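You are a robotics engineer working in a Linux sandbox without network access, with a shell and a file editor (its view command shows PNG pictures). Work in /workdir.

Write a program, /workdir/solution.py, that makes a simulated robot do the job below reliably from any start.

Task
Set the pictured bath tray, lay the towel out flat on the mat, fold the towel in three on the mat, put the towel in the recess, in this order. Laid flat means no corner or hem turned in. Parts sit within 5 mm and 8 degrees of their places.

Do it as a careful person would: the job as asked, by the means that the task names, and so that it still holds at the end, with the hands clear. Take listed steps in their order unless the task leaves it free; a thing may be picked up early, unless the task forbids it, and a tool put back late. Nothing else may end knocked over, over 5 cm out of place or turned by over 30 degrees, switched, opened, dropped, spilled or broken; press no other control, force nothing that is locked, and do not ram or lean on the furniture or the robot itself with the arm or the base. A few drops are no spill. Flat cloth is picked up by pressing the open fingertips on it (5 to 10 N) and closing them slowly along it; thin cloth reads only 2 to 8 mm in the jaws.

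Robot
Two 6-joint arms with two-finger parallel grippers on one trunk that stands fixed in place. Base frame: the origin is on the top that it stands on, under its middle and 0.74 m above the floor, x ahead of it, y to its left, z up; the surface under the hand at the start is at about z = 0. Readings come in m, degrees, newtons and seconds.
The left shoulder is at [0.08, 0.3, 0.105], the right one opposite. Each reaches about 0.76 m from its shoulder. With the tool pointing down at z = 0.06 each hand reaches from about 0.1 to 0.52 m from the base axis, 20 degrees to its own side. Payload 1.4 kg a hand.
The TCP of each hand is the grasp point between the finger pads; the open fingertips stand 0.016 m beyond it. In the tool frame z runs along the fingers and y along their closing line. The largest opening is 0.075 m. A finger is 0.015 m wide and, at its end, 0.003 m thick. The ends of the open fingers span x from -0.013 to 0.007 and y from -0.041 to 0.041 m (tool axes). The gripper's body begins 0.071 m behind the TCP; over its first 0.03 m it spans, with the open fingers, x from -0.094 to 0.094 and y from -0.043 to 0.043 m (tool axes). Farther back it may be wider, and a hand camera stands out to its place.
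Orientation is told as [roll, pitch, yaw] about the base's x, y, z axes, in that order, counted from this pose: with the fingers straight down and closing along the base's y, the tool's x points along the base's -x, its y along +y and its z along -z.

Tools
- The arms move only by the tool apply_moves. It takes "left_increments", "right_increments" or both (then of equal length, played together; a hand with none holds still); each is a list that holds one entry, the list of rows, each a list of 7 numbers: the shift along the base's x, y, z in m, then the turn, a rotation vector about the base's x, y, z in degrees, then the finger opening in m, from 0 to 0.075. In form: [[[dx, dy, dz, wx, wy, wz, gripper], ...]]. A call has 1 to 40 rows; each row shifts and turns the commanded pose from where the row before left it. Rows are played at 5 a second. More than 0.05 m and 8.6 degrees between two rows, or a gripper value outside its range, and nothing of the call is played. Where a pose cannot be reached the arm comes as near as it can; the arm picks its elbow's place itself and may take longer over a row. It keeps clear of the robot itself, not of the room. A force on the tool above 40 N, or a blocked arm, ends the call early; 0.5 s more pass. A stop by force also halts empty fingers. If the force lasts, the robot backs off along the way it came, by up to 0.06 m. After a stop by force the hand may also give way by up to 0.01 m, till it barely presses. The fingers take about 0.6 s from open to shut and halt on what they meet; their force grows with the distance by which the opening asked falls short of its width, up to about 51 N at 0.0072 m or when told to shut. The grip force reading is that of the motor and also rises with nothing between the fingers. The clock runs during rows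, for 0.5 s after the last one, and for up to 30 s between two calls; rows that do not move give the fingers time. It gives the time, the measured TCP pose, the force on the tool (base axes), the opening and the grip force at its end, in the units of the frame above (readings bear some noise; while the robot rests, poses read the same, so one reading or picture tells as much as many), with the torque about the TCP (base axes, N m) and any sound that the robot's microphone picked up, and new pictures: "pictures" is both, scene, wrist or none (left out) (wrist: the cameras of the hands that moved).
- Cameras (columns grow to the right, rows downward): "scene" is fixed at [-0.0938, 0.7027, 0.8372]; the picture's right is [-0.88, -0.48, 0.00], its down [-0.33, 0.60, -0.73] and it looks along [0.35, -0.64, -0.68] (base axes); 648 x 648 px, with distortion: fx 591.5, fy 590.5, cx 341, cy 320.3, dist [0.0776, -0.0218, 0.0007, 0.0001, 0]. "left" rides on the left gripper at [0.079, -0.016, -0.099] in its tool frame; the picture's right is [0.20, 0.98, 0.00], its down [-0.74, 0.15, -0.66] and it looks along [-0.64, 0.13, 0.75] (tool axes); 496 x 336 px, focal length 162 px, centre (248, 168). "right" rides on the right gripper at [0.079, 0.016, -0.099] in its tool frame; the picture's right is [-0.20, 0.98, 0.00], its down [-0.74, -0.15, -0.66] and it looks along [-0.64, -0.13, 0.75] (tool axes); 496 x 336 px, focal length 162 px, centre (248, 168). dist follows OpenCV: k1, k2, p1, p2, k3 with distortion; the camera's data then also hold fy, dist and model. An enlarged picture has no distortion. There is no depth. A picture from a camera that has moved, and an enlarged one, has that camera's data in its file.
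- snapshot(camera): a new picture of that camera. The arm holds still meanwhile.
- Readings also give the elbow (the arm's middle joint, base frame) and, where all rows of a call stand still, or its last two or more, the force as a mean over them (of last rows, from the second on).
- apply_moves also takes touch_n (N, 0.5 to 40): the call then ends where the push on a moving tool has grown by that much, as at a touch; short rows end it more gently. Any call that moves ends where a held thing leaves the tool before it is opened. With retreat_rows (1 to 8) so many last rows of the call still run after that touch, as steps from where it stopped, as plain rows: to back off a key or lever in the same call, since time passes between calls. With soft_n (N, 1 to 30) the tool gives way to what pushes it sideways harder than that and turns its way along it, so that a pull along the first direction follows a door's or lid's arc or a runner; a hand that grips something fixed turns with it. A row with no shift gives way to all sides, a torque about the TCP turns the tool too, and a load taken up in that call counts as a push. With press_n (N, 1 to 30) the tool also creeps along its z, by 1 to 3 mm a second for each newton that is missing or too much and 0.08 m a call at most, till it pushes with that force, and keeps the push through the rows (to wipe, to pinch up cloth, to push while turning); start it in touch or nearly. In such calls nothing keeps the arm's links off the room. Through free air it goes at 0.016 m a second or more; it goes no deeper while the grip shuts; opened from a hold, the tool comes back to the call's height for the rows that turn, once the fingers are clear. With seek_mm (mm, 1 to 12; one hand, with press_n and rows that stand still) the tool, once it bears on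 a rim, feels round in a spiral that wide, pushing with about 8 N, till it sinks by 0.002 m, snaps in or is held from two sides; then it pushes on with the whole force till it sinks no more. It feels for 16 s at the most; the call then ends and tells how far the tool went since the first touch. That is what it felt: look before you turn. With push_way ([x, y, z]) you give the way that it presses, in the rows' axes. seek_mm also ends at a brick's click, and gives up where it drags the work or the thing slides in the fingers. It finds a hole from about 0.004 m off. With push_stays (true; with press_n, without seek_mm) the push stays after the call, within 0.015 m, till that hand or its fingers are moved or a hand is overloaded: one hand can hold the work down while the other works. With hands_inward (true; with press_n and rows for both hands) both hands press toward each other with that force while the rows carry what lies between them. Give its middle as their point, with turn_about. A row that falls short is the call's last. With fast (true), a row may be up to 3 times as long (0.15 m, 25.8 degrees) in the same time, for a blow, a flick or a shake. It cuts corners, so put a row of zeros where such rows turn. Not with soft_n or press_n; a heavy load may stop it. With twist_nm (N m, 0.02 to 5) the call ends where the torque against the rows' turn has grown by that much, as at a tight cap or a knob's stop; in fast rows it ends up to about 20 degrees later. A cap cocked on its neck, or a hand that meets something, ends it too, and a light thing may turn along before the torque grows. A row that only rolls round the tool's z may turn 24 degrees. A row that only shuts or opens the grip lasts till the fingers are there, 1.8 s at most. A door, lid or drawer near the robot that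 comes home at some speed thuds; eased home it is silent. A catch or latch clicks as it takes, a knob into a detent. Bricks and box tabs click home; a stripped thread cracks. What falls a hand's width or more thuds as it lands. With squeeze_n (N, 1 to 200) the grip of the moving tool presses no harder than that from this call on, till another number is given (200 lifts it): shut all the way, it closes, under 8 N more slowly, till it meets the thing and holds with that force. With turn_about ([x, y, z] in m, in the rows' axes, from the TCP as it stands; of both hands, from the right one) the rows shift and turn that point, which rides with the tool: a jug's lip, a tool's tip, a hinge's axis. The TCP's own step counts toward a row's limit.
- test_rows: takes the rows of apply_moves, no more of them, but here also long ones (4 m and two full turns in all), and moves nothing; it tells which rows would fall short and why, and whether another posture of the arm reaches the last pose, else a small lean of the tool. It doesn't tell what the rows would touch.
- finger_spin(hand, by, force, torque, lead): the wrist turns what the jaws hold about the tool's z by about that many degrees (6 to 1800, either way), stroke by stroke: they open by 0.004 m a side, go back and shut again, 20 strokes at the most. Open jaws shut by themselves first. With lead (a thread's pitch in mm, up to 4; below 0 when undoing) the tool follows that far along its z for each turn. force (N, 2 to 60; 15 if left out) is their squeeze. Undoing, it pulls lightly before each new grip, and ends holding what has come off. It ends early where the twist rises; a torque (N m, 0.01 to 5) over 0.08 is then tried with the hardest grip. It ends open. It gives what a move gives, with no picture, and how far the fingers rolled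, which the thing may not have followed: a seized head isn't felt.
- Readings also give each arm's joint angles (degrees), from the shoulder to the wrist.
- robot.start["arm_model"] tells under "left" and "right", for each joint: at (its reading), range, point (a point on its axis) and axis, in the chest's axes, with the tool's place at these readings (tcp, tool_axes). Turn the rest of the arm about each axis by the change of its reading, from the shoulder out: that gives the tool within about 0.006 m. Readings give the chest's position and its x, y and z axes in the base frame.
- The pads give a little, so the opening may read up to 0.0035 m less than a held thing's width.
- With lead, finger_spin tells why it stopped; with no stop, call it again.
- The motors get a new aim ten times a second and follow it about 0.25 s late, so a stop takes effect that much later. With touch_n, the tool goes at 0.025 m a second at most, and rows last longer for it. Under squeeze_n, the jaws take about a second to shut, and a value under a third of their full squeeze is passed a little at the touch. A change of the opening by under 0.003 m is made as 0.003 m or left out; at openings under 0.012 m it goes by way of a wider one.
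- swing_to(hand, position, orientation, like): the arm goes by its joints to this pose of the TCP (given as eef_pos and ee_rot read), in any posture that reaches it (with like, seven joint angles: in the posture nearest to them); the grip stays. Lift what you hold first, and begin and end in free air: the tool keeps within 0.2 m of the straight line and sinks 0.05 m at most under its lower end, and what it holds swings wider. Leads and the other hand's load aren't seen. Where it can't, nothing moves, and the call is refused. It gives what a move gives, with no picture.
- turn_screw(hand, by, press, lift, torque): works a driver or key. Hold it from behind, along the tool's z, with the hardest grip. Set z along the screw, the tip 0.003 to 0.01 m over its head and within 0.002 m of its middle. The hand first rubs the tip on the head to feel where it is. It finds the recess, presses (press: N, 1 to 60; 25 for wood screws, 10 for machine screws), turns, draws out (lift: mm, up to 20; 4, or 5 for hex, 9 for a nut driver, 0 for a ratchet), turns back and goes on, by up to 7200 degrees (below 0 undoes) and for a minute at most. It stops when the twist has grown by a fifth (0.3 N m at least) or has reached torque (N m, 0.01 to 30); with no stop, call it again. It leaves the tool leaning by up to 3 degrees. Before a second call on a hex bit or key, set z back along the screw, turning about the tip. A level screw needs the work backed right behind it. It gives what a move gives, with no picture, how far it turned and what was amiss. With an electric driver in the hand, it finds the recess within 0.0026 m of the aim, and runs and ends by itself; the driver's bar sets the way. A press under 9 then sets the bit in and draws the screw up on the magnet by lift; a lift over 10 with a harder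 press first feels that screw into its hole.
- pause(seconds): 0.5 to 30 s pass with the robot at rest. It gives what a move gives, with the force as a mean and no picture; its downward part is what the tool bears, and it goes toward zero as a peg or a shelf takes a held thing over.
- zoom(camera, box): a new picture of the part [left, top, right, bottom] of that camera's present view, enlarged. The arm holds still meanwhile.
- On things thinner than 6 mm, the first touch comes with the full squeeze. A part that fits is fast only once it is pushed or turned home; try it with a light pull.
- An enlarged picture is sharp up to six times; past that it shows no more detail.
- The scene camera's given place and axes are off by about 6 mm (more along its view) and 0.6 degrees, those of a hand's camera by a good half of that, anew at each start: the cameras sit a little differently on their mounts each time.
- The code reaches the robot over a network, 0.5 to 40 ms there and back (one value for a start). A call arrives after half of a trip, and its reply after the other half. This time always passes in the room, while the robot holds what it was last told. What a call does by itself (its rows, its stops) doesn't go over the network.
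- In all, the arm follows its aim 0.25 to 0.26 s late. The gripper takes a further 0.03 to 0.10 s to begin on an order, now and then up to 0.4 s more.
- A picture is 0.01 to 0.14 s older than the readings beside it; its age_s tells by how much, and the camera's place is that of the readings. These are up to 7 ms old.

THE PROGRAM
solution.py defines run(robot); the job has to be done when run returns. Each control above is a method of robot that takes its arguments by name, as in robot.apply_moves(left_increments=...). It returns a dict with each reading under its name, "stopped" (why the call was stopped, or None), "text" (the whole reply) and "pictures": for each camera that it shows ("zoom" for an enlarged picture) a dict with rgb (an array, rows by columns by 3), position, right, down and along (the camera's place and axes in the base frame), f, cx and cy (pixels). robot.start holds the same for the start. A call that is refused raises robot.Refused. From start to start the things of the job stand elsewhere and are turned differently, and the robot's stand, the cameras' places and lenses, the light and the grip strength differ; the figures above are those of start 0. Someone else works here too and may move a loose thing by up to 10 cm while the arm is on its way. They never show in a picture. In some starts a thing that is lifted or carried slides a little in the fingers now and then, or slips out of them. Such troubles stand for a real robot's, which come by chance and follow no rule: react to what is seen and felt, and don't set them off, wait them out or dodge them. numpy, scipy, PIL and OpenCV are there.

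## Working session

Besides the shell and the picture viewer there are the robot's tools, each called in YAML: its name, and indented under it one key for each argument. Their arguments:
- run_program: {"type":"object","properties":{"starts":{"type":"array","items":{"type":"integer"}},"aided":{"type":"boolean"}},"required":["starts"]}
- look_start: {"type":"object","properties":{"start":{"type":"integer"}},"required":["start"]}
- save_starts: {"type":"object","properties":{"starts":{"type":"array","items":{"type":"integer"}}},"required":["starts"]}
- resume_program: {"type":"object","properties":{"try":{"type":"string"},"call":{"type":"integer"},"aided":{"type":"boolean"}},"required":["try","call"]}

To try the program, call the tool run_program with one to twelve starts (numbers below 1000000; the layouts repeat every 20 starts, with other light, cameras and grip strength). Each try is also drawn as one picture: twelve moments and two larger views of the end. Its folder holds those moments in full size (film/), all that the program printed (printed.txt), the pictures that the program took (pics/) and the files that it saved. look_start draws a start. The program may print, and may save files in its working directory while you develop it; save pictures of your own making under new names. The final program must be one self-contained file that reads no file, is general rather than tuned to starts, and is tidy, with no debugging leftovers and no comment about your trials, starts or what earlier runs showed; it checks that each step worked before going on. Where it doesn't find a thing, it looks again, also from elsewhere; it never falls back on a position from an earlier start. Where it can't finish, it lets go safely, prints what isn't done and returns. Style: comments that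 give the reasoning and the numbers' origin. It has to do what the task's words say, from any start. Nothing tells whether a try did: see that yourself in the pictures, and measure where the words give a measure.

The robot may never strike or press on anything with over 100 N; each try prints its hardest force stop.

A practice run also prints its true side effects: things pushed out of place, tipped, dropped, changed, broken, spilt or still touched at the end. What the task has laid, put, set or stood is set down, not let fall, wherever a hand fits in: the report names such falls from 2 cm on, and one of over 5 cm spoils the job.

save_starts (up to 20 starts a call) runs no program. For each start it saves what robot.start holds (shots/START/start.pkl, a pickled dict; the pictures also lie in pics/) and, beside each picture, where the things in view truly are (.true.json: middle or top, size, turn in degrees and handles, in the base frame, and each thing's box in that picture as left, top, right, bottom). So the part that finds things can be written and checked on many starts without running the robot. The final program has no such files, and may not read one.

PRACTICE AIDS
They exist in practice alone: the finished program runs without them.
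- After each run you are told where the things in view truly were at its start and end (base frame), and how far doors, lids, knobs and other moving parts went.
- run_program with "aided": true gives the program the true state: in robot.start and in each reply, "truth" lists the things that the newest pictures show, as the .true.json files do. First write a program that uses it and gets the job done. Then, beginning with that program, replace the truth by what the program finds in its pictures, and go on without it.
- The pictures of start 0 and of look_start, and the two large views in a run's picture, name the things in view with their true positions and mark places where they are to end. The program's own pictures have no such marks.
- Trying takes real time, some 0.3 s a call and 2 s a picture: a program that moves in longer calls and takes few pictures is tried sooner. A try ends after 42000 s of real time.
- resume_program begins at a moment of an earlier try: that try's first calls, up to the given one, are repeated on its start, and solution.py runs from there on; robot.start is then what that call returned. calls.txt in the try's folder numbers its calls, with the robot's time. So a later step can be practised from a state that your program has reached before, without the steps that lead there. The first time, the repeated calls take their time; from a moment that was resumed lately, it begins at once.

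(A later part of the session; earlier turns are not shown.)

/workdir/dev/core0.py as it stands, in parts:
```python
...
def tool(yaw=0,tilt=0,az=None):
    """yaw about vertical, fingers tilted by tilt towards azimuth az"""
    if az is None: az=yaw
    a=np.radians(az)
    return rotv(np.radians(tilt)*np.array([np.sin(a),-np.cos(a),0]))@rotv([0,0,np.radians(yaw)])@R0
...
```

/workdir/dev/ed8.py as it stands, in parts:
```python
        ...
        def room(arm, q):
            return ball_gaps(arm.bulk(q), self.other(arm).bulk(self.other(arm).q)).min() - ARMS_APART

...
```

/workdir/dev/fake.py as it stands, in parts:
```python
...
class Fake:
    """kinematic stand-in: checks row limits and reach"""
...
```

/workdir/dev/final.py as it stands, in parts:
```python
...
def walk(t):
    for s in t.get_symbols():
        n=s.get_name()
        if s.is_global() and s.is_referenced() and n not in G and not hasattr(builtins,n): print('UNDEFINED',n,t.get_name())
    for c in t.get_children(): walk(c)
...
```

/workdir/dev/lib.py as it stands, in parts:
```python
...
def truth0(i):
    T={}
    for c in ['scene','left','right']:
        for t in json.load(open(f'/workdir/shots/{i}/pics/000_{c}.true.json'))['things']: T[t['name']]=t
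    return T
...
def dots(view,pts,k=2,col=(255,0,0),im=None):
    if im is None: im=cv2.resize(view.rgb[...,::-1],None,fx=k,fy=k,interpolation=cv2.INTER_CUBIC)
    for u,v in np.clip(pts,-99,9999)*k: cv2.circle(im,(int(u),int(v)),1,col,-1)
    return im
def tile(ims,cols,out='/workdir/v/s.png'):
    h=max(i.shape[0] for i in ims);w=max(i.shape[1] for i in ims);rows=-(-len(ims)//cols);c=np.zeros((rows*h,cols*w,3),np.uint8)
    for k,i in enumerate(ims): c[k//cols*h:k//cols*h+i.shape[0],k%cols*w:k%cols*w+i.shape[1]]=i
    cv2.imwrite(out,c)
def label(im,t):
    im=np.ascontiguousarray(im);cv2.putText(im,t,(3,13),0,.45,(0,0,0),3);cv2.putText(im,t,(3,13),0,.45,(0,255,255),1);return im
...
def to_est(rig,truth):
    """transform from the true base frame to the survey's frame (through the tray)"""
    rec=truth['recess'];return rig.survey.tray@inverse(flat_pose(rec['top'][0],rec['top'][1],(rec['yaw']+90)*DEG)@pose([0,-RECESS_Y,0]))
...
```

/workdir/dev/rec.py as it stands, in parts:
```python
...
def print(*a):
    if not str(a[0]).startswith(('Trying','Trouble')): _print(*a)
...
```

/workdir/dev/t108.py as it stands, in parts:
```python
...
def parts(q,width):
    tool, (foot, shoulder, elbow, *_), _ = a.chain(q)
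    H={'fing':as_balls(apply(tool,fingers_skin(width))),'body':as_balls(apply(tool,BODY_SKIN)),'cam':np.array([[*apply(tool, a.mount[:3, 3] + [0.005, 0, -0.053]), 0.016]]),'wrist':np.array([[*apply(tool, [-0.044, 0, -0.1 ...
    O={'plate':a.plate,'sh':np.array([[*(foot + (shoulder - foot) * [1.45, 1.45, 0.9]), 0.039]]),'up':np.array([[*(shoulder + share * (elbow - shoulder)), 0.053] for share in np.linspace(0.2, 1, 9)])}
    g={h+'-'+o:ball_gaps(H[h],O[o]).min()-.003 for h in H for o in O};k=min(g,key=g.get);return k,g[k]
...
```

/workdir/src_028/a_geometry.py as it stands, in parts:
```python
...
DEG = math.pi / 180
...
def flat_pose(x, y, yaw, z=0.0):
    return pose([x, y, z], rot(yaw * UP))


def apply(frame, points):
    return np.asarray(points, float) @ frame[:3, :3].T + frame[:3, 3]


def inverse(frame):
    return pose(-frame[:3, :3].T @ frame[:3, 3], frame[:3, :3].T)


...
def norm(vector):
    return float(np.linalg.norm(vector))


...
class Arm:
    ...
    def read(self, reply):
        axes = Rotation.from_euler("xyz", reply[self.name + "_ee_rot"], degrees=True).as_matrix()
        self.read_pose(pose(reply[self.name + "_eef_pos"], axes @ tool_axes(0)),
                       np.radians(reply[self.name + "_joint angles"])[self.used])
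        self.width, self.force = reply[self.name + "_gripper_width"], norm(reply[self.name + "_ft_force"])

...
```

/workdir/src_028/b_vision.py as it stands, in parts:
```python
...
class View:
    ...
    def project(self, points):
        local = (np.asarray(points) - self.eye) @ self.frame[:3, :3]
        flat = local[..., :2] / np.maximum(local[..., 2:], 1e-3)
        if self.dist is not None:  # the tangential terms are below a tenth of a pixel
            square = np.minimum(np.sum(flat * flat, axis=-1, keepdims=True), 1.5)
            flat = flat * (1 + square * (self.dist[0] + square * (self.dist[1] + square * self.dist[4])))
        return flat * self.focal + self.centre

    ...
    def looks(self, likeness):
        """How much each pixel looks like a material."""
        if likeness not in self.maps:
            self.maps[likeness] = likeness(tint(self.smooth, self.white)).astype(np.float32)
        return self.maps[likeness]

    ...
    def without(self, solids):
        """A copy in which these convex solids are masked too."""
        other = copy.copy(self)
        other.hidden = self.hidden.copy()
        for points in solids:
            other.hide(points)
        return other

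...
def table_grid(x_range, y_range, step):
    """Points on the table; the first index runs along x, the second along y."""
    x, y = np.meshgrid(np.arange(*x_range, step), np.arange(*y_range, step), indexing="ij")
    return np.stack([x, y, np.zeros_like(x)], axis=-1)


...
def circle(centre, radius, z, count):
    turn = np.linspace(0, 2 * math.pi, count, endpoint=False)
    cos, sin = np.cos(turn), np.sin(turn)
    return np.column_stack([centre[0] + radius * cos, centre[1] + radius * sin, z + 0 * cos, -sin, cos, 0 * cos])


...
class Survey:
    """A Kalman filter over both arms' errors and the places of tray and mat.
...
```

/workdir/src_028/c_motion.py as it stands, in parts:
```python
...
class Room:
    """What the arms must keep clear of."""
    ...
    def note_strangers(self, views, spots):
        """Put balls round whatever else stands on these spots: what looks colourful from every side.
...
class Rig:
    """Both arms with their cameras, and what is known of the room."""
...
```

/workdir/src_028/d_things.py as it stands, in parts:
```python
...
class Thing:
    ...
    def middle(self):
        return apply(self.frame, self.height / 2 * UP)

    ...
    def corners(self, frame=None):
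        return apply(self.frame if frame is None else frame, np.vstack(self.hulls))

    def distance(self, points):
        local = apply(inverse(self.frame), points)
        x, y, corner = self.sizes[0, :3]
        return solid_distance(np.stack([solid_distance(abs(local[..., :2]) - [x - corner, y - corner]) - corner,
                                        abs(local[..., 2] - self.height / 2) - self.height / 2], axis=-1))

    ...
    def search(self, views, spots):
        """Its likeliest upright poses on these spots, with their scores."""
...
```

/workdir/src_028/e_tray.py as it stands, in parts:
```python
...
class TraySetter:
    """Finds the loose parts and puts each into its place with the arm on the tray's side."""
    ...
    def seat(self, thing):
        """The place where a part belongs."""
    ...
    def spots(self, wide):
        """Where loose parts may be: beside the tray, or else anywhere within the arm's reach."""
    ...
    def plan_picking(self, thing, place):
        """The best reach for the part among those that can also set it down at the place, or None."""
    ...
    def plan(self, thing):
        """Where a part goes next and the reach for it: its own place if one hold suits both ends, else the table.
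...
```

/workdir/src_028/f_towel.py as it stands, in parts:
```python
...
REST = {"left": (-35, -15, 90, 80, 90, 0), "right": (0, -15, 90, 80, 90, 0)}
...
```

```bash
cd /workdir/runs; python3 - <<'E'
import glob,re
O=['mouthwash','lotion','bath oil','tub','lid','dish','soap']
for r in ('021','022','023','024','025','026','028'):
    n=0;bad=[]
    for d in sorted(glob.glob(f'{r}_start*/notes.txt')):
        t=open(d).read();m=re.search(r"TRAY DONE (\[.*\])",t)
        if not m: continue
        n+=1;l=eval(m[1])
        if l!=O: bad.append((d.split('/')[0],[x[:3] for x in l],re.findall(r'FAILED (.*)',t)[:3]))
    print(r,n,*bad,sep='\n  ')
E
cd ../dev; cat t95.py | head -40; cat t94.py | head -40
```

```text
021
  12
  ('021_start21', ['mou', 'lot', 'bat', 'tub', 'lid', 'dis'], ['the soap could not be put in its place', 'the soap could not be put in its place', 'the soap could not be put in its place'])
  ('021_start36', ['mou', 'lot', 'tub', 'dis', 'soa', 'lid'], ['the bath oil was not found', 'the lid could not be put in its place', 'the bath oil could not be put in its place'])
022
  10
  ('022_start40', ['mou', 'lot', 'bat', 'dis', 'soa'], ['the tub was not found', 'the lid has no tub to go on'])
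  ('022_start41', ['mou', 'lot'], ['the bath oil could not be put in its place', 'the tub was not found', 'the lid has no tub to go on'])
  ('022_start42', ['lot', 'dis', 'soa'], ['the mouthwash was not found', 'the bath oil was not found', 'the tub was not found'])
  ('022_start43', ['dis', 'soa'], ['the mouthwash could not be put in its place', 'the lotion was not found', 'the bath oil could not be put in its place'])
  ('022_start44', ['mou', 'bat'], ['the lotion was not found', 'the tub was not found', 'the lid has no tub to go on'])
  ('022_start45', ['lot', 'tub', 'lid'], ['the mouthwash was not found', 'the bath oil could not be put in its place', 'the dish could not be put in its place'])
  ('022_start46', ['mou', 'bat'], ['the lotion was not found', 'the tub was not found', 'the lid has no tub to go on'])
  ('022_start47', ['mou', 'bat', 'dis', 'soa'], ['the lotion could not be put in its place', 'the tub could not be put in its place', 'the lid has no tub to go on'])
  ('022_start49', ['bat'], ['the mouthwash could not be put in its place', 'the lotion was not found', 'the tub was not found'])
  ('022_start51', ['lot', 'bat', 'tub', 'lid', 'dis', 'soa'], ['the mouthwash was not found'])
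023
  10
  ('023_start52', ['lot', 'bat', 'tub', 'lid', 'dis', 'soa', 'mou'], ['the mouthwash was not found'])
  ('023_start55', ['mou', 'lot', 'tub', 'lid', 'dis', 'soa', 'bat'], ['the bath oil was not found'])
  ('023_start62', ['mou', 'lot', 'tub', 'lid', 'dis', 'soa', 'bat'], ['the bath oil is out of reach'])
024
  0
025
  12
  ('025_start81', ['mou', 'bat', 'tub', 'lid', 'dis', 'soa', 'lot'], [])
026
  0
028
  12
  ('028_start201', ['mou', 'bat', 'tub', 'lid', 'dis', 'soa', 'lot'], ['the lotion is out of reach'])
# replay the planning for the drop cases
from fake import *
import t94
def scene(c,O,i):
    d=c['views'][2];rig=Rig(Fake(int(open(f"/workdir/runs/{c['run']}/notes.txt").readline().split()[-1])));rig.survey=Survey(rig.arms,d['places'][:3],d['places'][3:]);rig.room=Room(rig.survey)
    rig.left.q=np.radians(REST['left']);rig.right.error=d['error'];rig.right.q=d['q'];S=TraySetter(rig);th=S.parts[c['name']]
    for o in S.parts.values():
        t=d['truth'][o.name];f=d['E']@flat_pose(*t['centre'][:2],t['yaw']*DEG,t['centre'][2]-o.height/2)
        if o is th: o.frame=O.get(i,f)
        elif t['tilt']>8: continue
        else: o.frame=f
        rig.room.things[o.name]=o
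        if o is not th and (o.name not in RESTS_ON or RESTS_ON[o.name] in S.placed) and sits(o,S.seat(o).frame,f): S.placed.append(o.name)
    rig.room.note_strangers([cview(x) for x in c['views'][:3]],S.spots(True));return rig,S,th
def chain(S,th,n=5):
    out=[]
    for step in range(n):
        try: place,reach=S.plan(th)
        except Trouble as e: out.append('OUT');break
        hold=inverse(th.frame)@reach.tool;st=S.plan_setting(th,hold,reach.width,place)
        out.append('%s/%d c%.1f lean %d>%s'%(place.support,math.acos(min(1,place.frame[2,2]))/DEG,reach.cost,math.asin(-reach.tool[2,0])/DEG,st and int(math.asin(-st.tool[2,0])/DEG)))
        if place.support!='table' or st is None: break
        g=st.tool@inverse(hold);th.frame=g;tilt=math.acos(np.clip(g[2,2],-1,1));ax=unit(np.cross(UP,g[:3,2]))
        g=pose(th.middle,rot(ax*(th.face-tilt)))@shifted(g,-th.middle);g[2,3]-=th.corners(g)[:,2].min();th.frame=g
    return ' | '.join(out)
if __name__=='__main__':
  D=drops();O=pickle.load(open('oracle022.pkl','rb'))
  for i,c in list(enumerate(D))[int(sys.argv[1])::int(sys.argv[2])]:
    if c['name']=='lid' and i not in O or c['name']=='soap': continue
    rig,S,th=scene(c,O,i)
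    if c['name'] in RESTS_ON: S.placed.append(RESTS_ON[c['name']])
    t=time.process_time();s=rig.room.strangers
    print(i,th.name[:5],round(math.acos(min(1,th.frame[2,2]))/DEG),(th.middle*1000).round(),'ax %d'%(wrap(heading(th.frame[:3,2])-S.arm.bearing(th.middle))/DEG),'str %d'%(1000*min((th.distance(s[:,:3])-s[:,3]).min(),.1) if len(s) else 100),chain(S,th),'%.0fs'%(time.process_time()-t),flush=True)
from lib import *
def glance(self, views, middles, axes, step):
    levels = np.arange(step / 2, self.height, step)
    pieces = np.searchsorted(self.sizes[:, 5], levels)
    axes = axes / np.linalg.norm(axes, axis=1, keepdims=True)
    score = voters = 0.0
    for view in views:
        side = np.cross(axes, middles - view.eye)
        side /= np.linalg.norm(side, axis=1, keepdims=True)
        across = np.array([[-1.35, -0.7, 0, 0.7, 1.35], [0, 0.7, 1, 0.7, 0]]).T @ np.stack([side, np.cross(axes, side)], axis=1)
        for level, k in zip(levels, pieces):
            points = (middles + (level - self.height / 2) * axes)[:, None] + self.sizes[k, 0] * across
            pixels = view.project(points)
            colours = view.sample(pixels, view.looks(like_wood if self.materials[k] is like_card else self.materials[k]))
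            light = view.sample(pixels, view.looks(lightness))
            shown = view.shows(pixels[:, 1:4]).all(axis=1) & (view.depth(middles) > 0.05)
            contrast = np.minimum(abs(light[:, [0, 4]] - light[:, [1, 3]]) / 0.2, 1).mean(axis=1)
            score = score + shown * (colours[:, 1:4].mean(axis=1) - W[0] * colours[:, [0, 4]].mean(axis=1) + W[1] * contrast)*(2 if self.materials[k] is like_black else 1)
            voters = voters + shown
    return score / (voters + 0.5 * len(levels))
W=[.5,.3]
def search_lying(self, views, spots):
    middles = np.vstack([spots[::2] + (self.half[0] + z) * UP for z in (0.0, 0.015)])
    ways = np.array([level(yaw * DEG) for yaw in range(0, 360, 20)])
    scores = np.array([glance(self, views, middles, np.tile(way, (len(middles), 1)), 0.018) for way in ways])
    found, rng = [], np.random.default_rng(0)
    for _ in range(12):
        way, place = np.unravel_index(scores.argmax(), scores.shape)
        scores[np.ix_(ways @ ways[way] > 0.7, np.linalg.norm(middles - middles[place], axis=1) < 0.025)] = -1
        best = np.r_[middles[place], ways[way]]
        for spread in (1, 1, 0.5, 0.25):
            tries = best + spread * rng.normal(size=(300, 6)) * [0.005, 0.005, 0.007, 0.15, 0.15, 0.3]
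            worth = glance(self, views, tries[:, :3], tries[:, 3:], 0.005)
            best = tries[np.argsort(-worth)[:8]].mean(axis=0)
        axis = unit(best[3:])
        found.append((pose(best[:3], rot(unit(np.cross(UP, axis)) * math.acos(axis[2]))) @ pose(-self.height / 2 * UP), worth.max()))
    return sorted(found, key=lambda entry: -entry[1])
def setup(c,n=3):
    from fake import Fake
    d=c['views'][n-1];S=TraySetter.__new__(TraySetter);import types
```

```bash
cd /workdir; sed -n 330,520p src/c_motion.py
```

```text
                best = consider([via + step for via, step in zip(vias, shake)])
        return best[0], best[1] - min(0.0, at_ends)

    @persistent
    def travel(self, arm, goal, grip=None, rest=0, **options):
        """Go to a posture through free air."""
        stops, least = self.route(arm, goal, width=max(arm.width, grip or 0), **options)
        if least < -0.003:
            raise Trouble(f"the {arm.name} arm has no clear way")
        path = [q for a, b in zip(stops, stops[1:]) for q in paced({arm: by_joints(a, b)})[arm]]
        # The fingers wait till the hand has left whatever it stood over.
        self.move({arm: path}, None if grip is None else {arm: [arm.grip] * (len(path) // 2) + [grip] * 3}, rest)

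    def low_route(self, arm, goal, load):
        """Postures that take a load to a goal close above the table, round tall things rather than over them.

        An A* search on a 14 mm lattice about the direct way, backward, since the goal is the tighter
        end. None if it finds nothing."""
        ends = np.array([arm.hand(q)[:3, 3] for q in (goal, arm.q)])
        count = 2 + int(max(norm(ends[1] - ends[0]) / 0.016, abs(goal - arm.q).max() / (7 * DEG)))
        tools = [arm.hand(q) for q in np.linspace(goal, arm.q, count + 1)]
        feet = np.array([apply(tool, load)[:, 2].min() for tool in tools])
        heights, aside = np.linspace(feet[0], feet[-1], count + 1), np.cross(UP, unit((ends[1] - ends[0]) * [1, 1, 0]))
        lowest = min(feet[0], feet[-1], 0.03) - 0.004  # flat cartons, which are hard to see, are 2 cm high

        @functools.cache
        def stop(k, side, lift):  # its posture, and the cost of a step to it: height, and a gap under 2 cm
            height = heights[k] + 0.014 * lift
            q = arm.solve(shifted(tools[k], 0.014 * side * aside + (height - feet[k]) * UP))
            gap = -1 if q is None or height < lowest else self.gap(arm, q, load=[load], near=("table",))
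            return (q, max(height / 0.04, 1) + 40 * max(1 - gap / 0.02, 0) ** 2) if gap > 0 else None

        queue, done = [(0.0, 0.0, ((0, 0, 0),))], set()
        while queue and len(done) < 2500:
            _, cost, way = heapq.heappop(queue)
            if way[-1] == (count, 0, 0):
                return [arm.q, *(stop(*node)[0] for node in way[-2:0:-1]), goal]
            if way[-1] not in done:
                done.add(way[-1])
                for step in itertools.product((0, 1), (-1, 0, 1), (-1, 0, 1)):
                    node = k, side, lift = tuple(a + b for a, b in zip(way[-1], step))
                    if node not in done and k <= count and stop(*node):
                        total = cost + math.hypot(*step) * stop(*node)[1]
                        heapq.heappush(queue, (total + 1.3 * math.hypot(count - k, side, lift), total, (*way, node)))
        return None

    @persistent
    def carry(self, arm, goal, load):
        """Carry a load low and at a moderate pace: what slips out from a height bounces and rolls away."""
        stops = self.low_route(arm, goal, load)
        if stops is None:
            return self.travel(arm, goal, rest=1, load=[load], near=("table",))
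        way = make_interp_spline(np.linspace(0, 1, len(stops)), stops, k=1)
        self.move(paced({arm: way}, step=0.024), rest=1)

    @persistent
    def travel_together(self, goals, grip=None):
        """Take one or both arms to postures {arm: goal}, at once where that way is clear."""
        if len(goals) == 2:
            paths = paced({arm: by_joints(arm.q, goal) for arm, goal in goals.items()})
            if all(self.gap(arm, q, FULL_OPEN, beside=beside) > 0.015
                   for arm in goals for q, beside in zip(paths[arm], paths[self.other(arm)])):
                return self.move(paths, None if grip is None else {arm: [grip] for arm in goals})
        for arm in sorted(goals, key=lambda arm: -self.route(arm, goals[arm])[1]):
            self.travel(arm, goals[arm], grip)

    def view(self, arm, picture):
        """A hand camera's picture, with both arms masked out."""
        view = View(picture, arm.camera(), self.casts[arm])
        for solid in hand_solids(arm.width):
            view.hide(apply(arm.hand(), solid))
        other = self.other(arm)
        view.hide_balls(np.vstack([other.bulk(other.q), arm.links_as_balls(arm.q)[6:], other.base, arm.base]))
        return view

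    def look(self, arm, covers=()):
        """A picture from where the hand is; if it shows tray or mat, it also feeds the calibration.

        `covers` are convex solids that may hide these, besides the room's things and the towel."""
        picture = self.call("snapshot", camera=arm.name)["pictures"][arm.name]
        arm.read_pose(camera_pose(picture) @ inverse(arm.mount), arm.q)  # the arm may have crept on
        view = self.view(arm, picture)
        if self.survey:
            clear = view.without([*covers, *(thing.corners() for thing in self.room.things.values())])
            clear.hidden[cv2.dilate(view.looks(like_towel), np.ones((5, 5))) > 0.5] = 1
            before = self.survey.tray
            view.frame, view.fitted = self.survey.locate(clear, arm, arm.q)
            self.room.follow_tray(before)
        return view

    def look_closer(self, arm, view, points):
        """An enlargement of the part of the last picture that holds these points."""
        pixels = view.project(points)
        low, high = pixels.min(axis=0), pixels.max(axis=0)
        size = view.size * np.clip(((high - low) / view.size).max(), 1 / 5, 1)
        corner = np.clip((low + high - size) / 2, 0, view.size - size)
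        reply = self.call("zoom", camera=arm.name, box=[int(edge) for edge in (*corner, *(corner + size))])
        return self.view(arm, reply["pictures"]["zoom"]).at(view.frame)

    @staticmethod
    def list_lookouts(arm):
        """Postures with the hand above everything on the table, and their cameras' poses."""
        grid = itertools.product([0], (-25, -10, 5, 20, 35, 50), (40, 58, 76, 94, 112), (30, 55, 80),
                                 (40, 65, 90, 115, 140), (-110, -75, -40, 0, 40, 75, 110))
        postures = np.radians(list(grid))
        tools = np.array([arm.chain(q)[0] for q in postures])
        cameras = tools @ arm.mount
        keep = (np.minimum(tools[:, 2, 3], cameras[:, 2, 3]) > 0.145) & (cameras[:, 2, 2] < -0.3)
        return postures[keep], cameras[keep]

    def lookout(self, arm, points, distance, elevation, earlier=()):
        """The posture that best shows the points: from about this distance and elevation,
        from other sides than the earlier views, and without a long way to go."""
        postures, cameras = self.lookouts[arm]
        blank = View({"rgb": np.zeros((336, 496, 3)), "f": 162, "cx": 248, "cy": 168}, arm.mount)
        for solid in hand_solids(AJAR):
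            blank.hide(solid, 0.008)
        blank = blank.at(np.eye(4))
        options, scores = [], []
        for swing in arm.bearing(points.mean(axis=0)) + np.radians(np.arange(-60, 61, 15)):
            frames = pose(arm.foot, rot(swing * UP)) @ pose(-arm.foot) @ cameras
            sights = points - frames[:, None, :3, 3]
            ranges = np.linalg.norm(sights, axis=2)
            pixels = blank.project(sights @ frames[:, :3, :3])
            shown = blank.shows(pixels) * above(np.minimum(pixels, blank.size - pixels).min(axis=2), 14, 8)
            worth = shown * np.exp(-((np.arcsin(-sights[..., 2] / ranges) - elevation) / (35 * DEG)) ** 2
                                   - (np.log(ranges / distance) / 0.8) ** 2)
            novelty = 1.0
            for view in earlier:
                old = (points - view.eye) / np.linalg.norm(points - view.eye, axis=1, keepdims=True)
                parallax = np.linalg.norm(sights / ranges[..., None] - old, axis=2)
                novelty = np.where(view.shows(view.project(points)), 0.6 * np.minimum(novelty, parallax / 0.6 + 0.05), novelty)
            options.append(postures + [arm.signs[0] * swing, 0, 0, 0, 0, 0])
            scores.append((worth * novelty).mean(axis=1) * shown.mean(axis=1)
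                          * np.exp(-0.12 * abs(options[-1] - arm.q).max(axis=1)))
        options, scores, other = np.vstack(options), np.concatenate(scores), self.other(arm)
        best = (0.0, None)
        for k in np.argsort(-scores)[:400]:
            if scores[k] <= best[0]:
                break
            if self.gap(arm, options[k], FULL_OPEN) > 0.035:
                rays = points + np.linspace(0.1, 1, 12)[:, None, None] * (arm.camera(options[k])[:3, 3] - points)
                blocked = (card_clearance(rays, self.survey.tray) < 0).any(axis=0)
                arms = np.vstack([other.bulk(other.q), arm.links_as_balls(options[k])[6:]])
                blocked |= (ball_gaps(as_balls(rays.reshape(-1, 3)), arms) < 0.005).reshape(12, len(points), -1).any(axis=(0, 2))
                score = scores[k] * (1 - blocked.mean()) ** 3
                if score > best[0] and self.route(arm, options[k])[1] > -0.002:
                    best = (score, k)
        if best[1] is None:
            raise Trouble(f"the {arm.name} arm has no place to look from")
        return options[best[1]]

    def look_at(self, arm, points, distance, elevation, earlier=()):
        self.travel(arm, self.lookout(arm, points, distance, elevation, earlier), AJAR, rest=1)
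        return self.look(arm)


# The cameras look down from 0.47 m in these postures (degrees), with the hands above the card.
OVERVIEW = {"left": (12, -10, 76, 80, 65, 110), "right": (45, -10, 76, 80, 115, -110)}


def find_workplace(rig):
    """Find tray and mat, and calibrate both arms against them."""
    rig.move(paced({arm: by_joints(arm.q, arm.q - np.radians([0, 25, 0, 0, 0, 0])) for arm in rig.arms}))
    views = []
    for outward_turn in (0, 30, 60):
        goals = {arm: np.radians(OVERVIEW[arm.name]) - [outward_turn * DEG, 0, 0, 0, 0, 0] for arm in rig.arms}
        rig.move(paced({arm: by_joints(arm.q, q) for arm, q in goals.items()}), rest=1)
        scene = rig.call("snapshot", camera="scene")["pictures"]["scene"]
        views += [View(scene, camera_pose(scene))] + [rig.look(arm) for arm in rig.arms]
        tray = find_rectangle(views, like_wood, TRAY_HALF, TRAY_TOP)
        mat = find_rectangle(views, like_mat, np.full(2, MAT_HALF), 0.0)
        if tray is None or mat is None:
            continue
        survey = Survey(rig.arms, tray, mat)
        if any([survey.locate(view.at(arm.camera()), arm, arm.q)[1] for arm, view in zip(rig.arms, views[-2:])]):
            rig.survey, rig.room = survey, Room(survey)
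            return
    raise Trouble("tray and mat were not found")


def calibrate(rig, arm, points):
    """Look at points on tray or mat from three sides in working postures."""
    views = []
    for _ in range(6):
        views.append(rig.look_at(arm, points, 0.22, 55 * DEG, views))
        if sum(view.fitted for view in views) == 3:
            return
    raise Trouble(f"the {arm.name} camera does not recognise tray or mat")
```

```bash
cd /workdir/dev; cat fake.py | head -50; cat > t129.py <<'E'
# plan the card's order from the true start places, for every saved start; tells what is out of reach and what blocks it
from fake import *
NAMES={'mouthwash':'mouthwash bottle','lotion':'lotion bottle','bath oil':'bath oil bottle','tub':'cotton bud tub','lid':'tub lid','dish':'soap dish','soap':'soap bar'}
def scene(i,error=None):
    T=truth0(i);rig=Rig(Fake(i));rec=np.array(T['recess']['top'][:2])
    rig.survey=Survey(rig.arms,np.r_[rec+[0,-.049],0],np.r_[rec+[.005,.271],0]);rig.room=Room(rig.survey)
    rig.left.q=np.radians(REST['left']);S=TraySetter(rig)
    if error is not None: rig.right.error=error
    for o in S.parts.values():
        t=T.get(NAMES[o.name])
        if t: o.frame=flat_pose(*t['centre'][:2],t['yaw']*DEG,0);rig.room.things[o.name]=o
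    return rig,S
if __name__=='__main__':
  for i in map(int,sys.argv[1:]):
    rig,S=scene(i);out=[]
    for th in S.parts.values():
        if th.frame is None: out.append(th.name+' ?');continue
        try:
            place,reach=S.plan(th);out.append('%s %s c%.1f t%d'%(th.name[:3],place.support[:3],reach.cost,math.asin(-reach.tool[2,0])/DEG))
        except Trouble as e:
            bl=[]
            for o in list(rig.room.things.values()):
                if o is th: continue
                del rig.room.things[o.name]
                r=S.plan_picking(th,S.seat(th))
                if r: bl.append((o.name,round(r.cost,1)))
                rig.room.things[o.name]=o
            out.append(f'{th.name} OUT {bl}')
        th.frame=S.seat(th).frame;S.placed.append(th.name)
    print(i,' | '.join(out),flush=True)
E
python3 t129.py 0 1 2 3 4 5 6 7 8 9 & python3 t129.py 10 11 12 13 14 15 16 17 18 19; wait
```

```text
from lib import *
class Refused(Exception): pass
class Fake:
    """kinematic stand-in: checks row limits and reach"""
    Refused=Refused
    def __init__(s,i):
        s.start=start(i);s.start['truth']=list(truth0(i).values());s.arms={h:Arm(h,s.start) for h in('left','right')};s.t=0
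        s.cmd={h:a.chain(a.q)[0] for h,a in s.arms.items()}
    def reply(s,stop=None):
        r=dict(stopped=stop,text='',time_s=s.t,pictures={},truth=s.start['truth'])
        for h,a in s.arms.items():
            T=a.chain(a.q)[0];r[h+'_eef_pos']=T[:3,3];r[h+'_ee_rot']=Rotation.from_matrix(T[:3,:3]@tool_axes(0).T).as_euler('xyz',degrees=True)
            r[h+'_joint angles']=np.insert(np.degrees(a.q),2,0);r[h+'_gripper_width']=a.width;r[h+'_ft_force']=[0,0,0];r[h+'_grasp_force']=0
        return r
    def apply_moves(s,**kw):
        n=0
        for h,a in s.arms.items():
            for row in kw.get(h+'_increments',[[]])[0]:
                row=np.array(row)
                if norm(row[:3])>.05 or norm(row[3:6])>8.6 or not 0<=row[6]<=.075: raise Refused(f'row {row}')
                s.cmd[h]=nudged(s.cmd[h],np.r_[row[:3],row[3:6]*DEG]);q=a.unchain(s.cmd[h])
                if q is None or (q<a.limits[:,0]).any() or (q>a.limits[:,1]).any(): print('UNREACHABLE',h,q if q is None else np.degrees(q));return s.reply('falls short')
                a.q=np.clip(a.q,q-a.lag,q+a.lag);a.width=max(row[6],.004)
            n=max(n,len(kw.get(h+'_increments',[[]])[0]))
        assert 1<=n<=40
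        s.t+=.5+.2*n;return s.reply()
    def snapshot(s,camera):
        r=s.reply();r['pictures']={camera:s.start['pictures'][camera]};return r
    def zoom(s,camera,box):
        r=s.reply();r['pictures']={'zoom':s.start['pictures'][camera]};return r
    def pause(s,seconds): s.t+=seconds;return s.reply()
10 mou tra c0.0 t14 | lot tra c0.0 t20 | bat tra c0.0 t21 | tub tra c0.0 t14 | lid tub c0.0 t6 | dis tra c1.1 t-34 | soa dis c0.1 t0
0 mou tra c0.1 t14 | lot tra c0.0 t21 | bat tra c0.0 t21 | tub tra c0.0 t14 | lid tub c0.0 t7 | dis tra c0.1 t0 | soa dis c0.2 t0
11 mou tra c0.0 t13 | lot tra c1.2 t49 | bat tra c0.3 t21 | tub tra c0.0 t13 | lid tub c0.0 t7 | dis tra c0.6 t-13 | soa dis c0.0 t0
1 mou tra c0.0 t14 | lot tra c0.4 t48 | bat tra c0.0 t21 | tub tra c0.1 t14 | lid tub c0.1 t0 | dis tra c0.0 t-6 | soa dis c0.1 t0
12 mou tra c0.0 t14 | lot tra c0.0 t21 | bat tra c0.0 t21 | tub tra c0.0 t21 | lid tub c0.0 t6 | dis tra c1.0 t7 | soa dis c0.3 t0
2 mou tra c0.0 t13 | lot tra c0.3 t28 | bat tra c0.0 t21 | tub tra c0.0 t14 | lid tub c0.0 t7 | dis tab c0.6 t34 | soa dis c0.0 t0
3 mou tra c0.1 t14 | lot tra c0.6 t56 | bat tra c0.0 t21 | tub tra c0.0 t13 | lid tub c0.0 t6 | dis tra c0.0 t0 | soa dis c0.1 t0
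13 mou tra c0.1 t13 | lot tra c0.1 t20 | bat tra c0.1 t21 | tub tra c0.1 t6 | lid tub c0.0 t14 | dis tab c0.0 t0 | soa dis c0.1 t-7
4 mou tra c2.1 t42 | lot tra c0.0 t21 | bat tra c0.0 t21 | tub tra c0.0 t21 | lid tub c0.0 t7 | dis tra c0.2 t0 | soa dis c0.0 t0
14 mou tra c0.0 t14 | lot tra c0.1 t21 | bat tra c0.1 t20 | tub tra c0.1 t14 | lid tub c0.0 t7 | dis tra c0.1 t0 | soa dis c0.1 t0
5 mou tra c0.1 t14 | lot tra c0.0 t28 | bat tra c0.0 t20 | tub tra c0.0 t14 | lid tub c0.0 t7 | dis tra c0.3 t0 | soa dis c0.1 t0
15 mou tra c0.0 t41 | lot tra c0.0 t20 | bat tra c0.0 t21 | tub tra c0.0 t28 | lid tub c0.0 t6 | dis tra c0.1 t0 | soa dis c0.1 t0
6 mou tra c0.0 t14 | lot tra c0.3 t55 | bat tra c0.0 t21 | tub tra c0.2 t14 | lid tub c0.0 t6 | dis tra c0.1 t0 | soa dis c0.1 t0
7 mou tra c0.1 t13 | lot tra c0.0 t21 | bat tra c0.1 t42 | tub tra c0.0 t14 | lid tub c0.1 t7 | dis tra c0.0 t0 | soa dis c0.0 t0
16 mou tra c0.1 t35 | lot tra c0.0 t21 | bat tra c0.1 t21 | tub tra c0.0 t14 | lid tub c0.0 t6 | dis tra c0.1 t0 | soa dis c0.1 t0
8 mou tra c0.0 t13 | lot tra c0.0 t20 | bat tra c0.0 t21 | tub tra c0.8 t27 | lid tub c0.1 t7 | dis tra c0.7 t0 | soa dis c0.1 t0
17 mou tra c1.1 t28 | lot tra c0.0 t21 | bat tra c0.4 t49 | tub tra c0.0 t14 | lid tub c0.0 t7 | dis tra c1.3 t-28 | soa dis c0.1 t0
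18 mou tra c0.0 t13 | lot tra c0.1 t28 | bat tra c0.0 t21 | tub tra c0.0 t14 | lid tub c0.0 t7 | dis tra c0.1 t0 | soa dis c0.1 t0
9 mou tra c0.7 t28 | lot tra c0.1 t21 | bat tra c0.0 t21 | tub tra c0.0 t13 | lid tub c0.0 t6 | dis tra c0.0 t0 | soa dis c0.1 t0
19 mou tra c0.0 t13 | lot tra c0.0 t21 | bat tra c0.0 t20 | tub tra c0.0 t27 | lid tub c0.0 t6 | dis tra c0.0 t0 | soa dis c0.1 t0
```

```bash
cd /workdir/dev; cat > t130.py <<'E'
from fake import *
from t129 import NAMES
run,upto,lay,name=sys.argv[1],int(sys.argv[2]),int(sys.argv[3]),sys.argv[4]
views=[]
for k,arm,v,z,truth,rig in walk(run):
    if k>upto: break
    if arm is rig.right and not z and rig.survey: views.append((k,v))
T=truth0(lay);E=to_est(rig,T);S=TraySetter(rig);rig.left.q=np.radians(REST['left'])
for o in S.parts.values():
    t=T[NAMES[o.name]];o.frame=E@flat_pose(*t['centre'][:2],t['yaw']*DEG,0);rig.room.things[o.name]=o
for o in S.parts.values():
    if o.name==name: break
    o.frame=S.seat(o).frame;S.placed.append(o.name)
th=S.parts[name];print([k for k,v in views],'err',np.degrees(rig.right.error).round(1),th.middle)
def tell(tag):
    r=S.plan_picking(th,S.seat(th));print(tag,r and 'c%.1f t%d'%(r.cost,math.asin(-r.tool[2,0])/DEG))
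tell('no strangers')
rig.room.note_strangers([v for k,v in views[-3:]],S.spots(True));s=rig.room.strangers
print((s[np.linalg.norm(s[:,:2]-th.middle[:2],axis=1)<.16][:,:3]*1000).round().astype(int).tolist())
tell('strangers')
for o in list(rig.room.things.values()):
    if o is th: continue
    del rig.room.things[o.name];tell('without '+o.name);rig.room.things[o.name]=o
pickle.dump(dict(error=rig.right.error,strangers=s,places=rig.survey.places),open('/tmp/t130.pkl','wb'))
tile([label(cv2.resize(dots(v,v.project(s[:,:3])),None,fx=.6,fy=.6),str(k)) for k,v in views[-3:]],3)
E
python3 t130.py 028_start201 52 1 lotion
```

```text
[5, 8, 10, 12, 14, 16, 18, 20, 27, 30, 33, 36, 41, 46, 48, 50] err [-0.2 -1.   1.   0.   0.2  3.1  0.1  0.1  0.5  0.3  0.1 -0.1 -0.3  0.2  0.2  0.1  0.  -0.   0.  -0.1 -0.3] [ 0.586 -0.419  0.044]
no strangers c0.4 t48
[[612, -432, 8], [612, -432, 30], [612, -432, 55], [612, -432, 78]]
strangers c2.4 t28
without mouthwash c2.4 t28
without bath oil c2.4 t28
without tub c1.1 t49
without lid c2.4 t28
without dish c2.4 t28
without soap c2.4 t28
```

View /workdir/v/s.png

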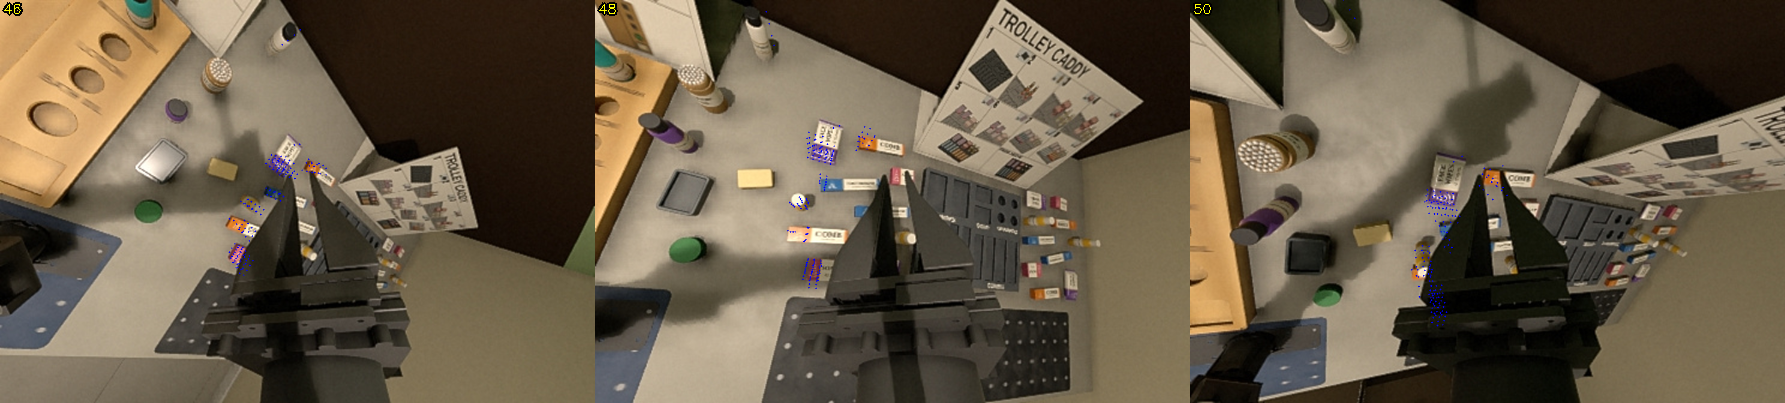

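```bash
cd /workdir/dev; grep -n "WALL_X" ../src/*.py; grep -n -A6 "def like_clutter" ../src/*.py; cat > t131.py <<'E'
# cache the first stock views of runs for testing note_strangers
from fake import *
from t129 import NAMES
import re
out=[]
for d in sorted(glob.glob('/workdir/runs/028_start*')+glob.glob('/workdir/runs/025_start*'))[int(sys.argv[1])::2]:
    run=os.path.basename(d);N=open(d+'/notes.txt').read();lay=int(run.split('start')[1])%20
    upto=int(re.search(r'\[(\d+) \d+s\] pick plan',N)[1]);views=[]
    for k,arm,v,z,truth,rig in walk(run):
        if k>upto: break
        if arm is rig.right and not z and rig.survey: views.append((k,v))
    T=truth0(lay);E=to_est(rig,T);S=TraySetter(rig)
    for o in S.parts.values():
        t=T.get(NAMES[o.name])
        if t: o.frame=E@flat_pose(*t['centre'][:2],t['yaw']*DEG,0);rig.room.things[o.name]=o
    rig.room.note_strangers([v for k,v in views[-3:]],S.spots(True));s=rig.room.strangers
    loc=apply(inverse(rig.survey.tray),s[:,:3]);g=loc[(loc[:,1]>-.33)|(loc[:,0]>.22)]
    print(run,len(s),[v.fitted for k,v in views[-3:]],np.unique((g[:,:2]*1000).round().astype(int),axis=0).tolist(),flush=True)
E
python3 t131.py 0 > /tmp/a0.txt & python3 t131.py 1 > /tmp/a1.txt; wait; cat /tmp/a0.txt /tmp/a1.txt | sort | cut -c1-260
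```

```text
../src/b_vision.py:334:WALL_X = 0.41  # the wall behind the tray
../src/c_motion.py:16:        gaps = [card_clearance(points, tray), WALL_X - local[:, 0],
../src/c_motion.py:51:            shown = view.shows(pixels) & (view.depth(points) > 0.03) & (behind[..., 0] < WALL_X - 0.02)
../src/b_vision.py:207:def like_clutter(t):
../src/b_vision.py-208-    """Any colour but those of the grey table and of the blue strip that the robot stands on."""
../src/b_vision.py-209-    strip = np.hypot(t[..., 0] + 0.15, blueness(t) - 0.28)
../src/b_vision.py-210-    return above(np.minimum(np.hypot(t[..., 0], blueness(t)), strip), 0.2, 0.04)
../src/b_vision.py-211-
../src/b_vision.py-212-
../src/b_vision.py-213-def table_grid(x_range, y_range, step):
025_start65 108 [True, True, True] []
025_start66 275 [True, True, True] []
025_start67 149 [True, True, True] []
025_start68 200 [True, True, True] []
025_start69 268 [True, False, True] []
025_start70 230 [True, True, True] []
025_start71 184 [True, True, True] []
025_start72 120 [True, True, True] []
025_start73 255 [True, True, True] []
025_start74 200 [True, True, True] []
025_start75 208 [True, True, False] [[318, -269]]
025_start81 181 [True, True, True] []
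028_start200 132 [True, True, True] []
028_start201 212 [True, True, True] [[312, -247]]
028_start202 83 [True, True, True] []
028_start203 125 [True, True, True] []
028_start204 142 [True, True, True] []
028_start205 280 [True, True, True] []
028_start206 116 [True, True, True] []
028_start207 218 [True, False, True] []
028_start208 370 [True, True, True] [[-222, -74], [-222, -62], [-222, -38], [-210, -73], [-210, -61], [-210, -49], [-210, -37], [-198, -37]]
028_start209 225 [True, False, True] []
028_start210 291 [True, True, True] []
028_start211 178 [True, True, True] []
```

```bash
cd /workdir/dev; python3 - <<'E'
s=open('t131.py').read()
s=s[:s.index("    loc=apply")]+'''    cells=np.unique(s[:,:2],axis=0);D=cdist(cells,cells);lone=cells[(D<.018).sum(1)==1]
    sh=T.get('shampoo miniature');c=apply(E,sh['centre'])[:2] if sh else np.zeros(2);near=np.linalg.norm(cells-c,axis=1)<.025
    tall=np.unique(s[s[:,2]>.02,:2],axis=0)
    dist=[round(1000*min(o.distance(np.r_[l,.01][None])[0] for o in rig.room.things.values())) for l in lone]
    print(run,'shampoo cells',near.sum(),'tall',(np.linalg.norm(tall-c,axis=1)<.025).sum(),'lone',(apply(inverse(rig.survey.tray),np.c_[lone,0*lone[:,0]])[:,:2]*1000).round().astype(int).tolist(),dist,flush=True)
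'''
open('t132.py','w').write(s)
E
python3 t132.py 0 > /tmp/a0.txt & python3 t132.py 1 > /tmp/a1.txt; wait; cat /tmp/a0.txt /tmp/a1.txt | sort | cut -c1-200
```

```text
025_start65 shampoo cells 1 tall 1 lone [[-16, -371]] [47]
025_start66 shampoo cells 4 tall 3 lone [] []
025_start67 shampoo cells 5 tall 5 lone [[-111, -471], [-3, -482]] [227, 170]
025_start68 shampoo cells 3 tall 3 lone [] []
025_start69 shampoo cells 7 tall 6 lone [] []
025_start70 shampoo cells 5 tall 5 lone [] []
025_start71 shampoo cells 6 tall 4 lone [] []
025_start72 shampoo cells 1 tall 1 lone [[-3, -388]] [104]
025_start73 shampoo cells 8 tall 8 lone [] []
025_start74 shampoo cells 4 tall 4 lone [[-97, -517]] [225]
025_start75 shampoo cells 4 tall 3 lone [[318, -269]] [22]
025_start81 shampoo cells 4 tall 4 lone [] []
028_start200 shampoo cells 6 tall 4 lone [] []
028_start201 shampoo cells 5 tall 5 lone [[312, -247]] [14]
028_start202 shampoo cells 2 tall 2 lone [] []
028_start203 shampoo cells 4 tall 4 lone [] []
028_start204 shampoo cells 4 tall 3 lone [] []
028_start205 shampoo cells 4 tall 2 lone [[106, -539]] [206]
028_start206 shampoo cells 4 tall 2 lone [] []
028_start207 shampoo cells 5 tall 5 lone [[-62, -495], [-14, -410]] [212, 118]
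028_start208 shampoo cells 3 tall 3 lone [] []
028_start209 shampoo cells 6 tall 4 lone [[-148, -508]] [140]
028_start210 shampoo cells 4 tall 4 lone [] []
028_start211 shampoo cells 4 tall 3 lone [[-20, -399]] [119]
```

```bash
cd /workdir/dev; cat >> t130.py <<'E'
tray=rig.survey.tray;ims=[]
for k,v in views[-3:]:
    w=v.without([t.corners() for t in rig.room.things.values()])
    c=cv2.dilate(w.looks(like_clutter)*(w.hidden<.1),np.ones((5,5)));p=v.project(s[np.linalg.norm(s[:,:2]-th.middle[:2],axis=1).argmin(),:3]).astype(int)
    P=apply(tray,table_grid((.3,.42),(-.35,-.15),.02).reshape(-1,3))
    for im in (v.rgb[...,::-1].copy(),cv2.cvtColor((c*255).astype(np.uint8),cv2.COLOR_GRAY2BGR)):
        im=cv2.resize(im,None,fx=4,fy=4,interpolation=cv2.INTER_CUBIC);dots(v,v.project(P),4,(0,255,0),im);cv2.circle(im,tuple(int(x) for x in p*4),3,(0,0,255),-1)
        im=cv2.copyMakeBorder(im,140,140,140,140,0);ims.append(im[p[1]*4:p[1]*4+280,p[0]*4:p[0]*4+280])
tile(ims,6)
E
python3 t130.py 028_start201 52 1 lotion | tail -1
```

```text
without soap c2.4 t28
```

View /workdir/v/s.png

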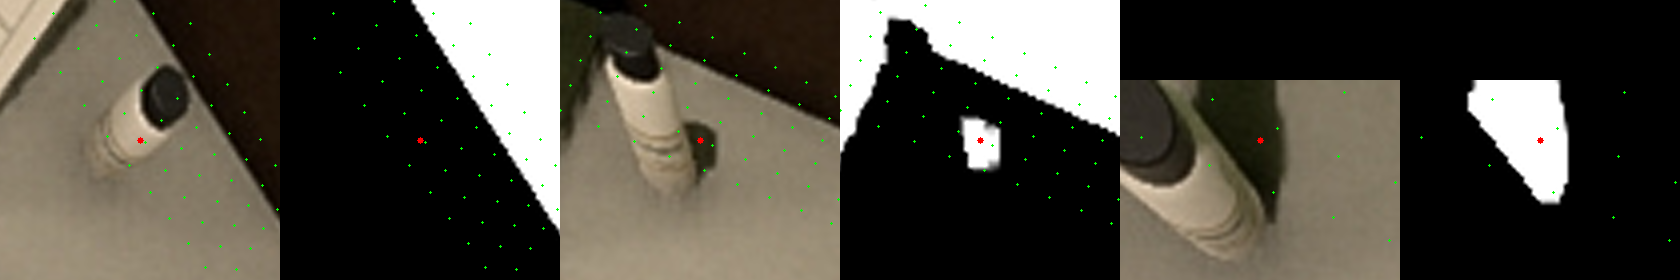

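```bash
cd /workdir/runs; grep -n -i "lotion" 025_start81/notes.txt | cut -c1-170 | head -24; cd ../dev; grep -n "CHECK mouth" ../runs/025_start81/notes.txt | cut -c1-60
```

```text
6:[18 40s] stock 3 lotion 0.99 err(1,1,1) tilt 0/0
24:[63 89s] pick plan lotion 1.0 tilt 28 0.048 tray face 0 to 0
33:[92 125s] CHECK lotion 0 True 1.24 [-0.5  0.8  0.8] err(1,0,1) tilt 1/0 [0.378, -0.256, 0.052]
84:[223 280s] GONE lotion
85:[230 288s] closely lotion 1.02 err(-0,-0,1) tilt 1/0
86:[231 288s] closely lotion 0.6 err(266,-145,-42) tilt 107/0
87:[232 288s] closely lotion 0.33 err(-7,-361,-40) tilt 93/0
88:[232 288s] stock 3 lotion 0.92 err(-0,-0,1) tilt 1/0
89:[238 307s] TRAY DONE ['mouthwash', 'bath oil', 'tub', 'lid', 'dish', 'soap', 'lotion']
23:[63 89s] CHECK mouthwash 0 True 1.2 [-0.  -0.   1.2] err(
```

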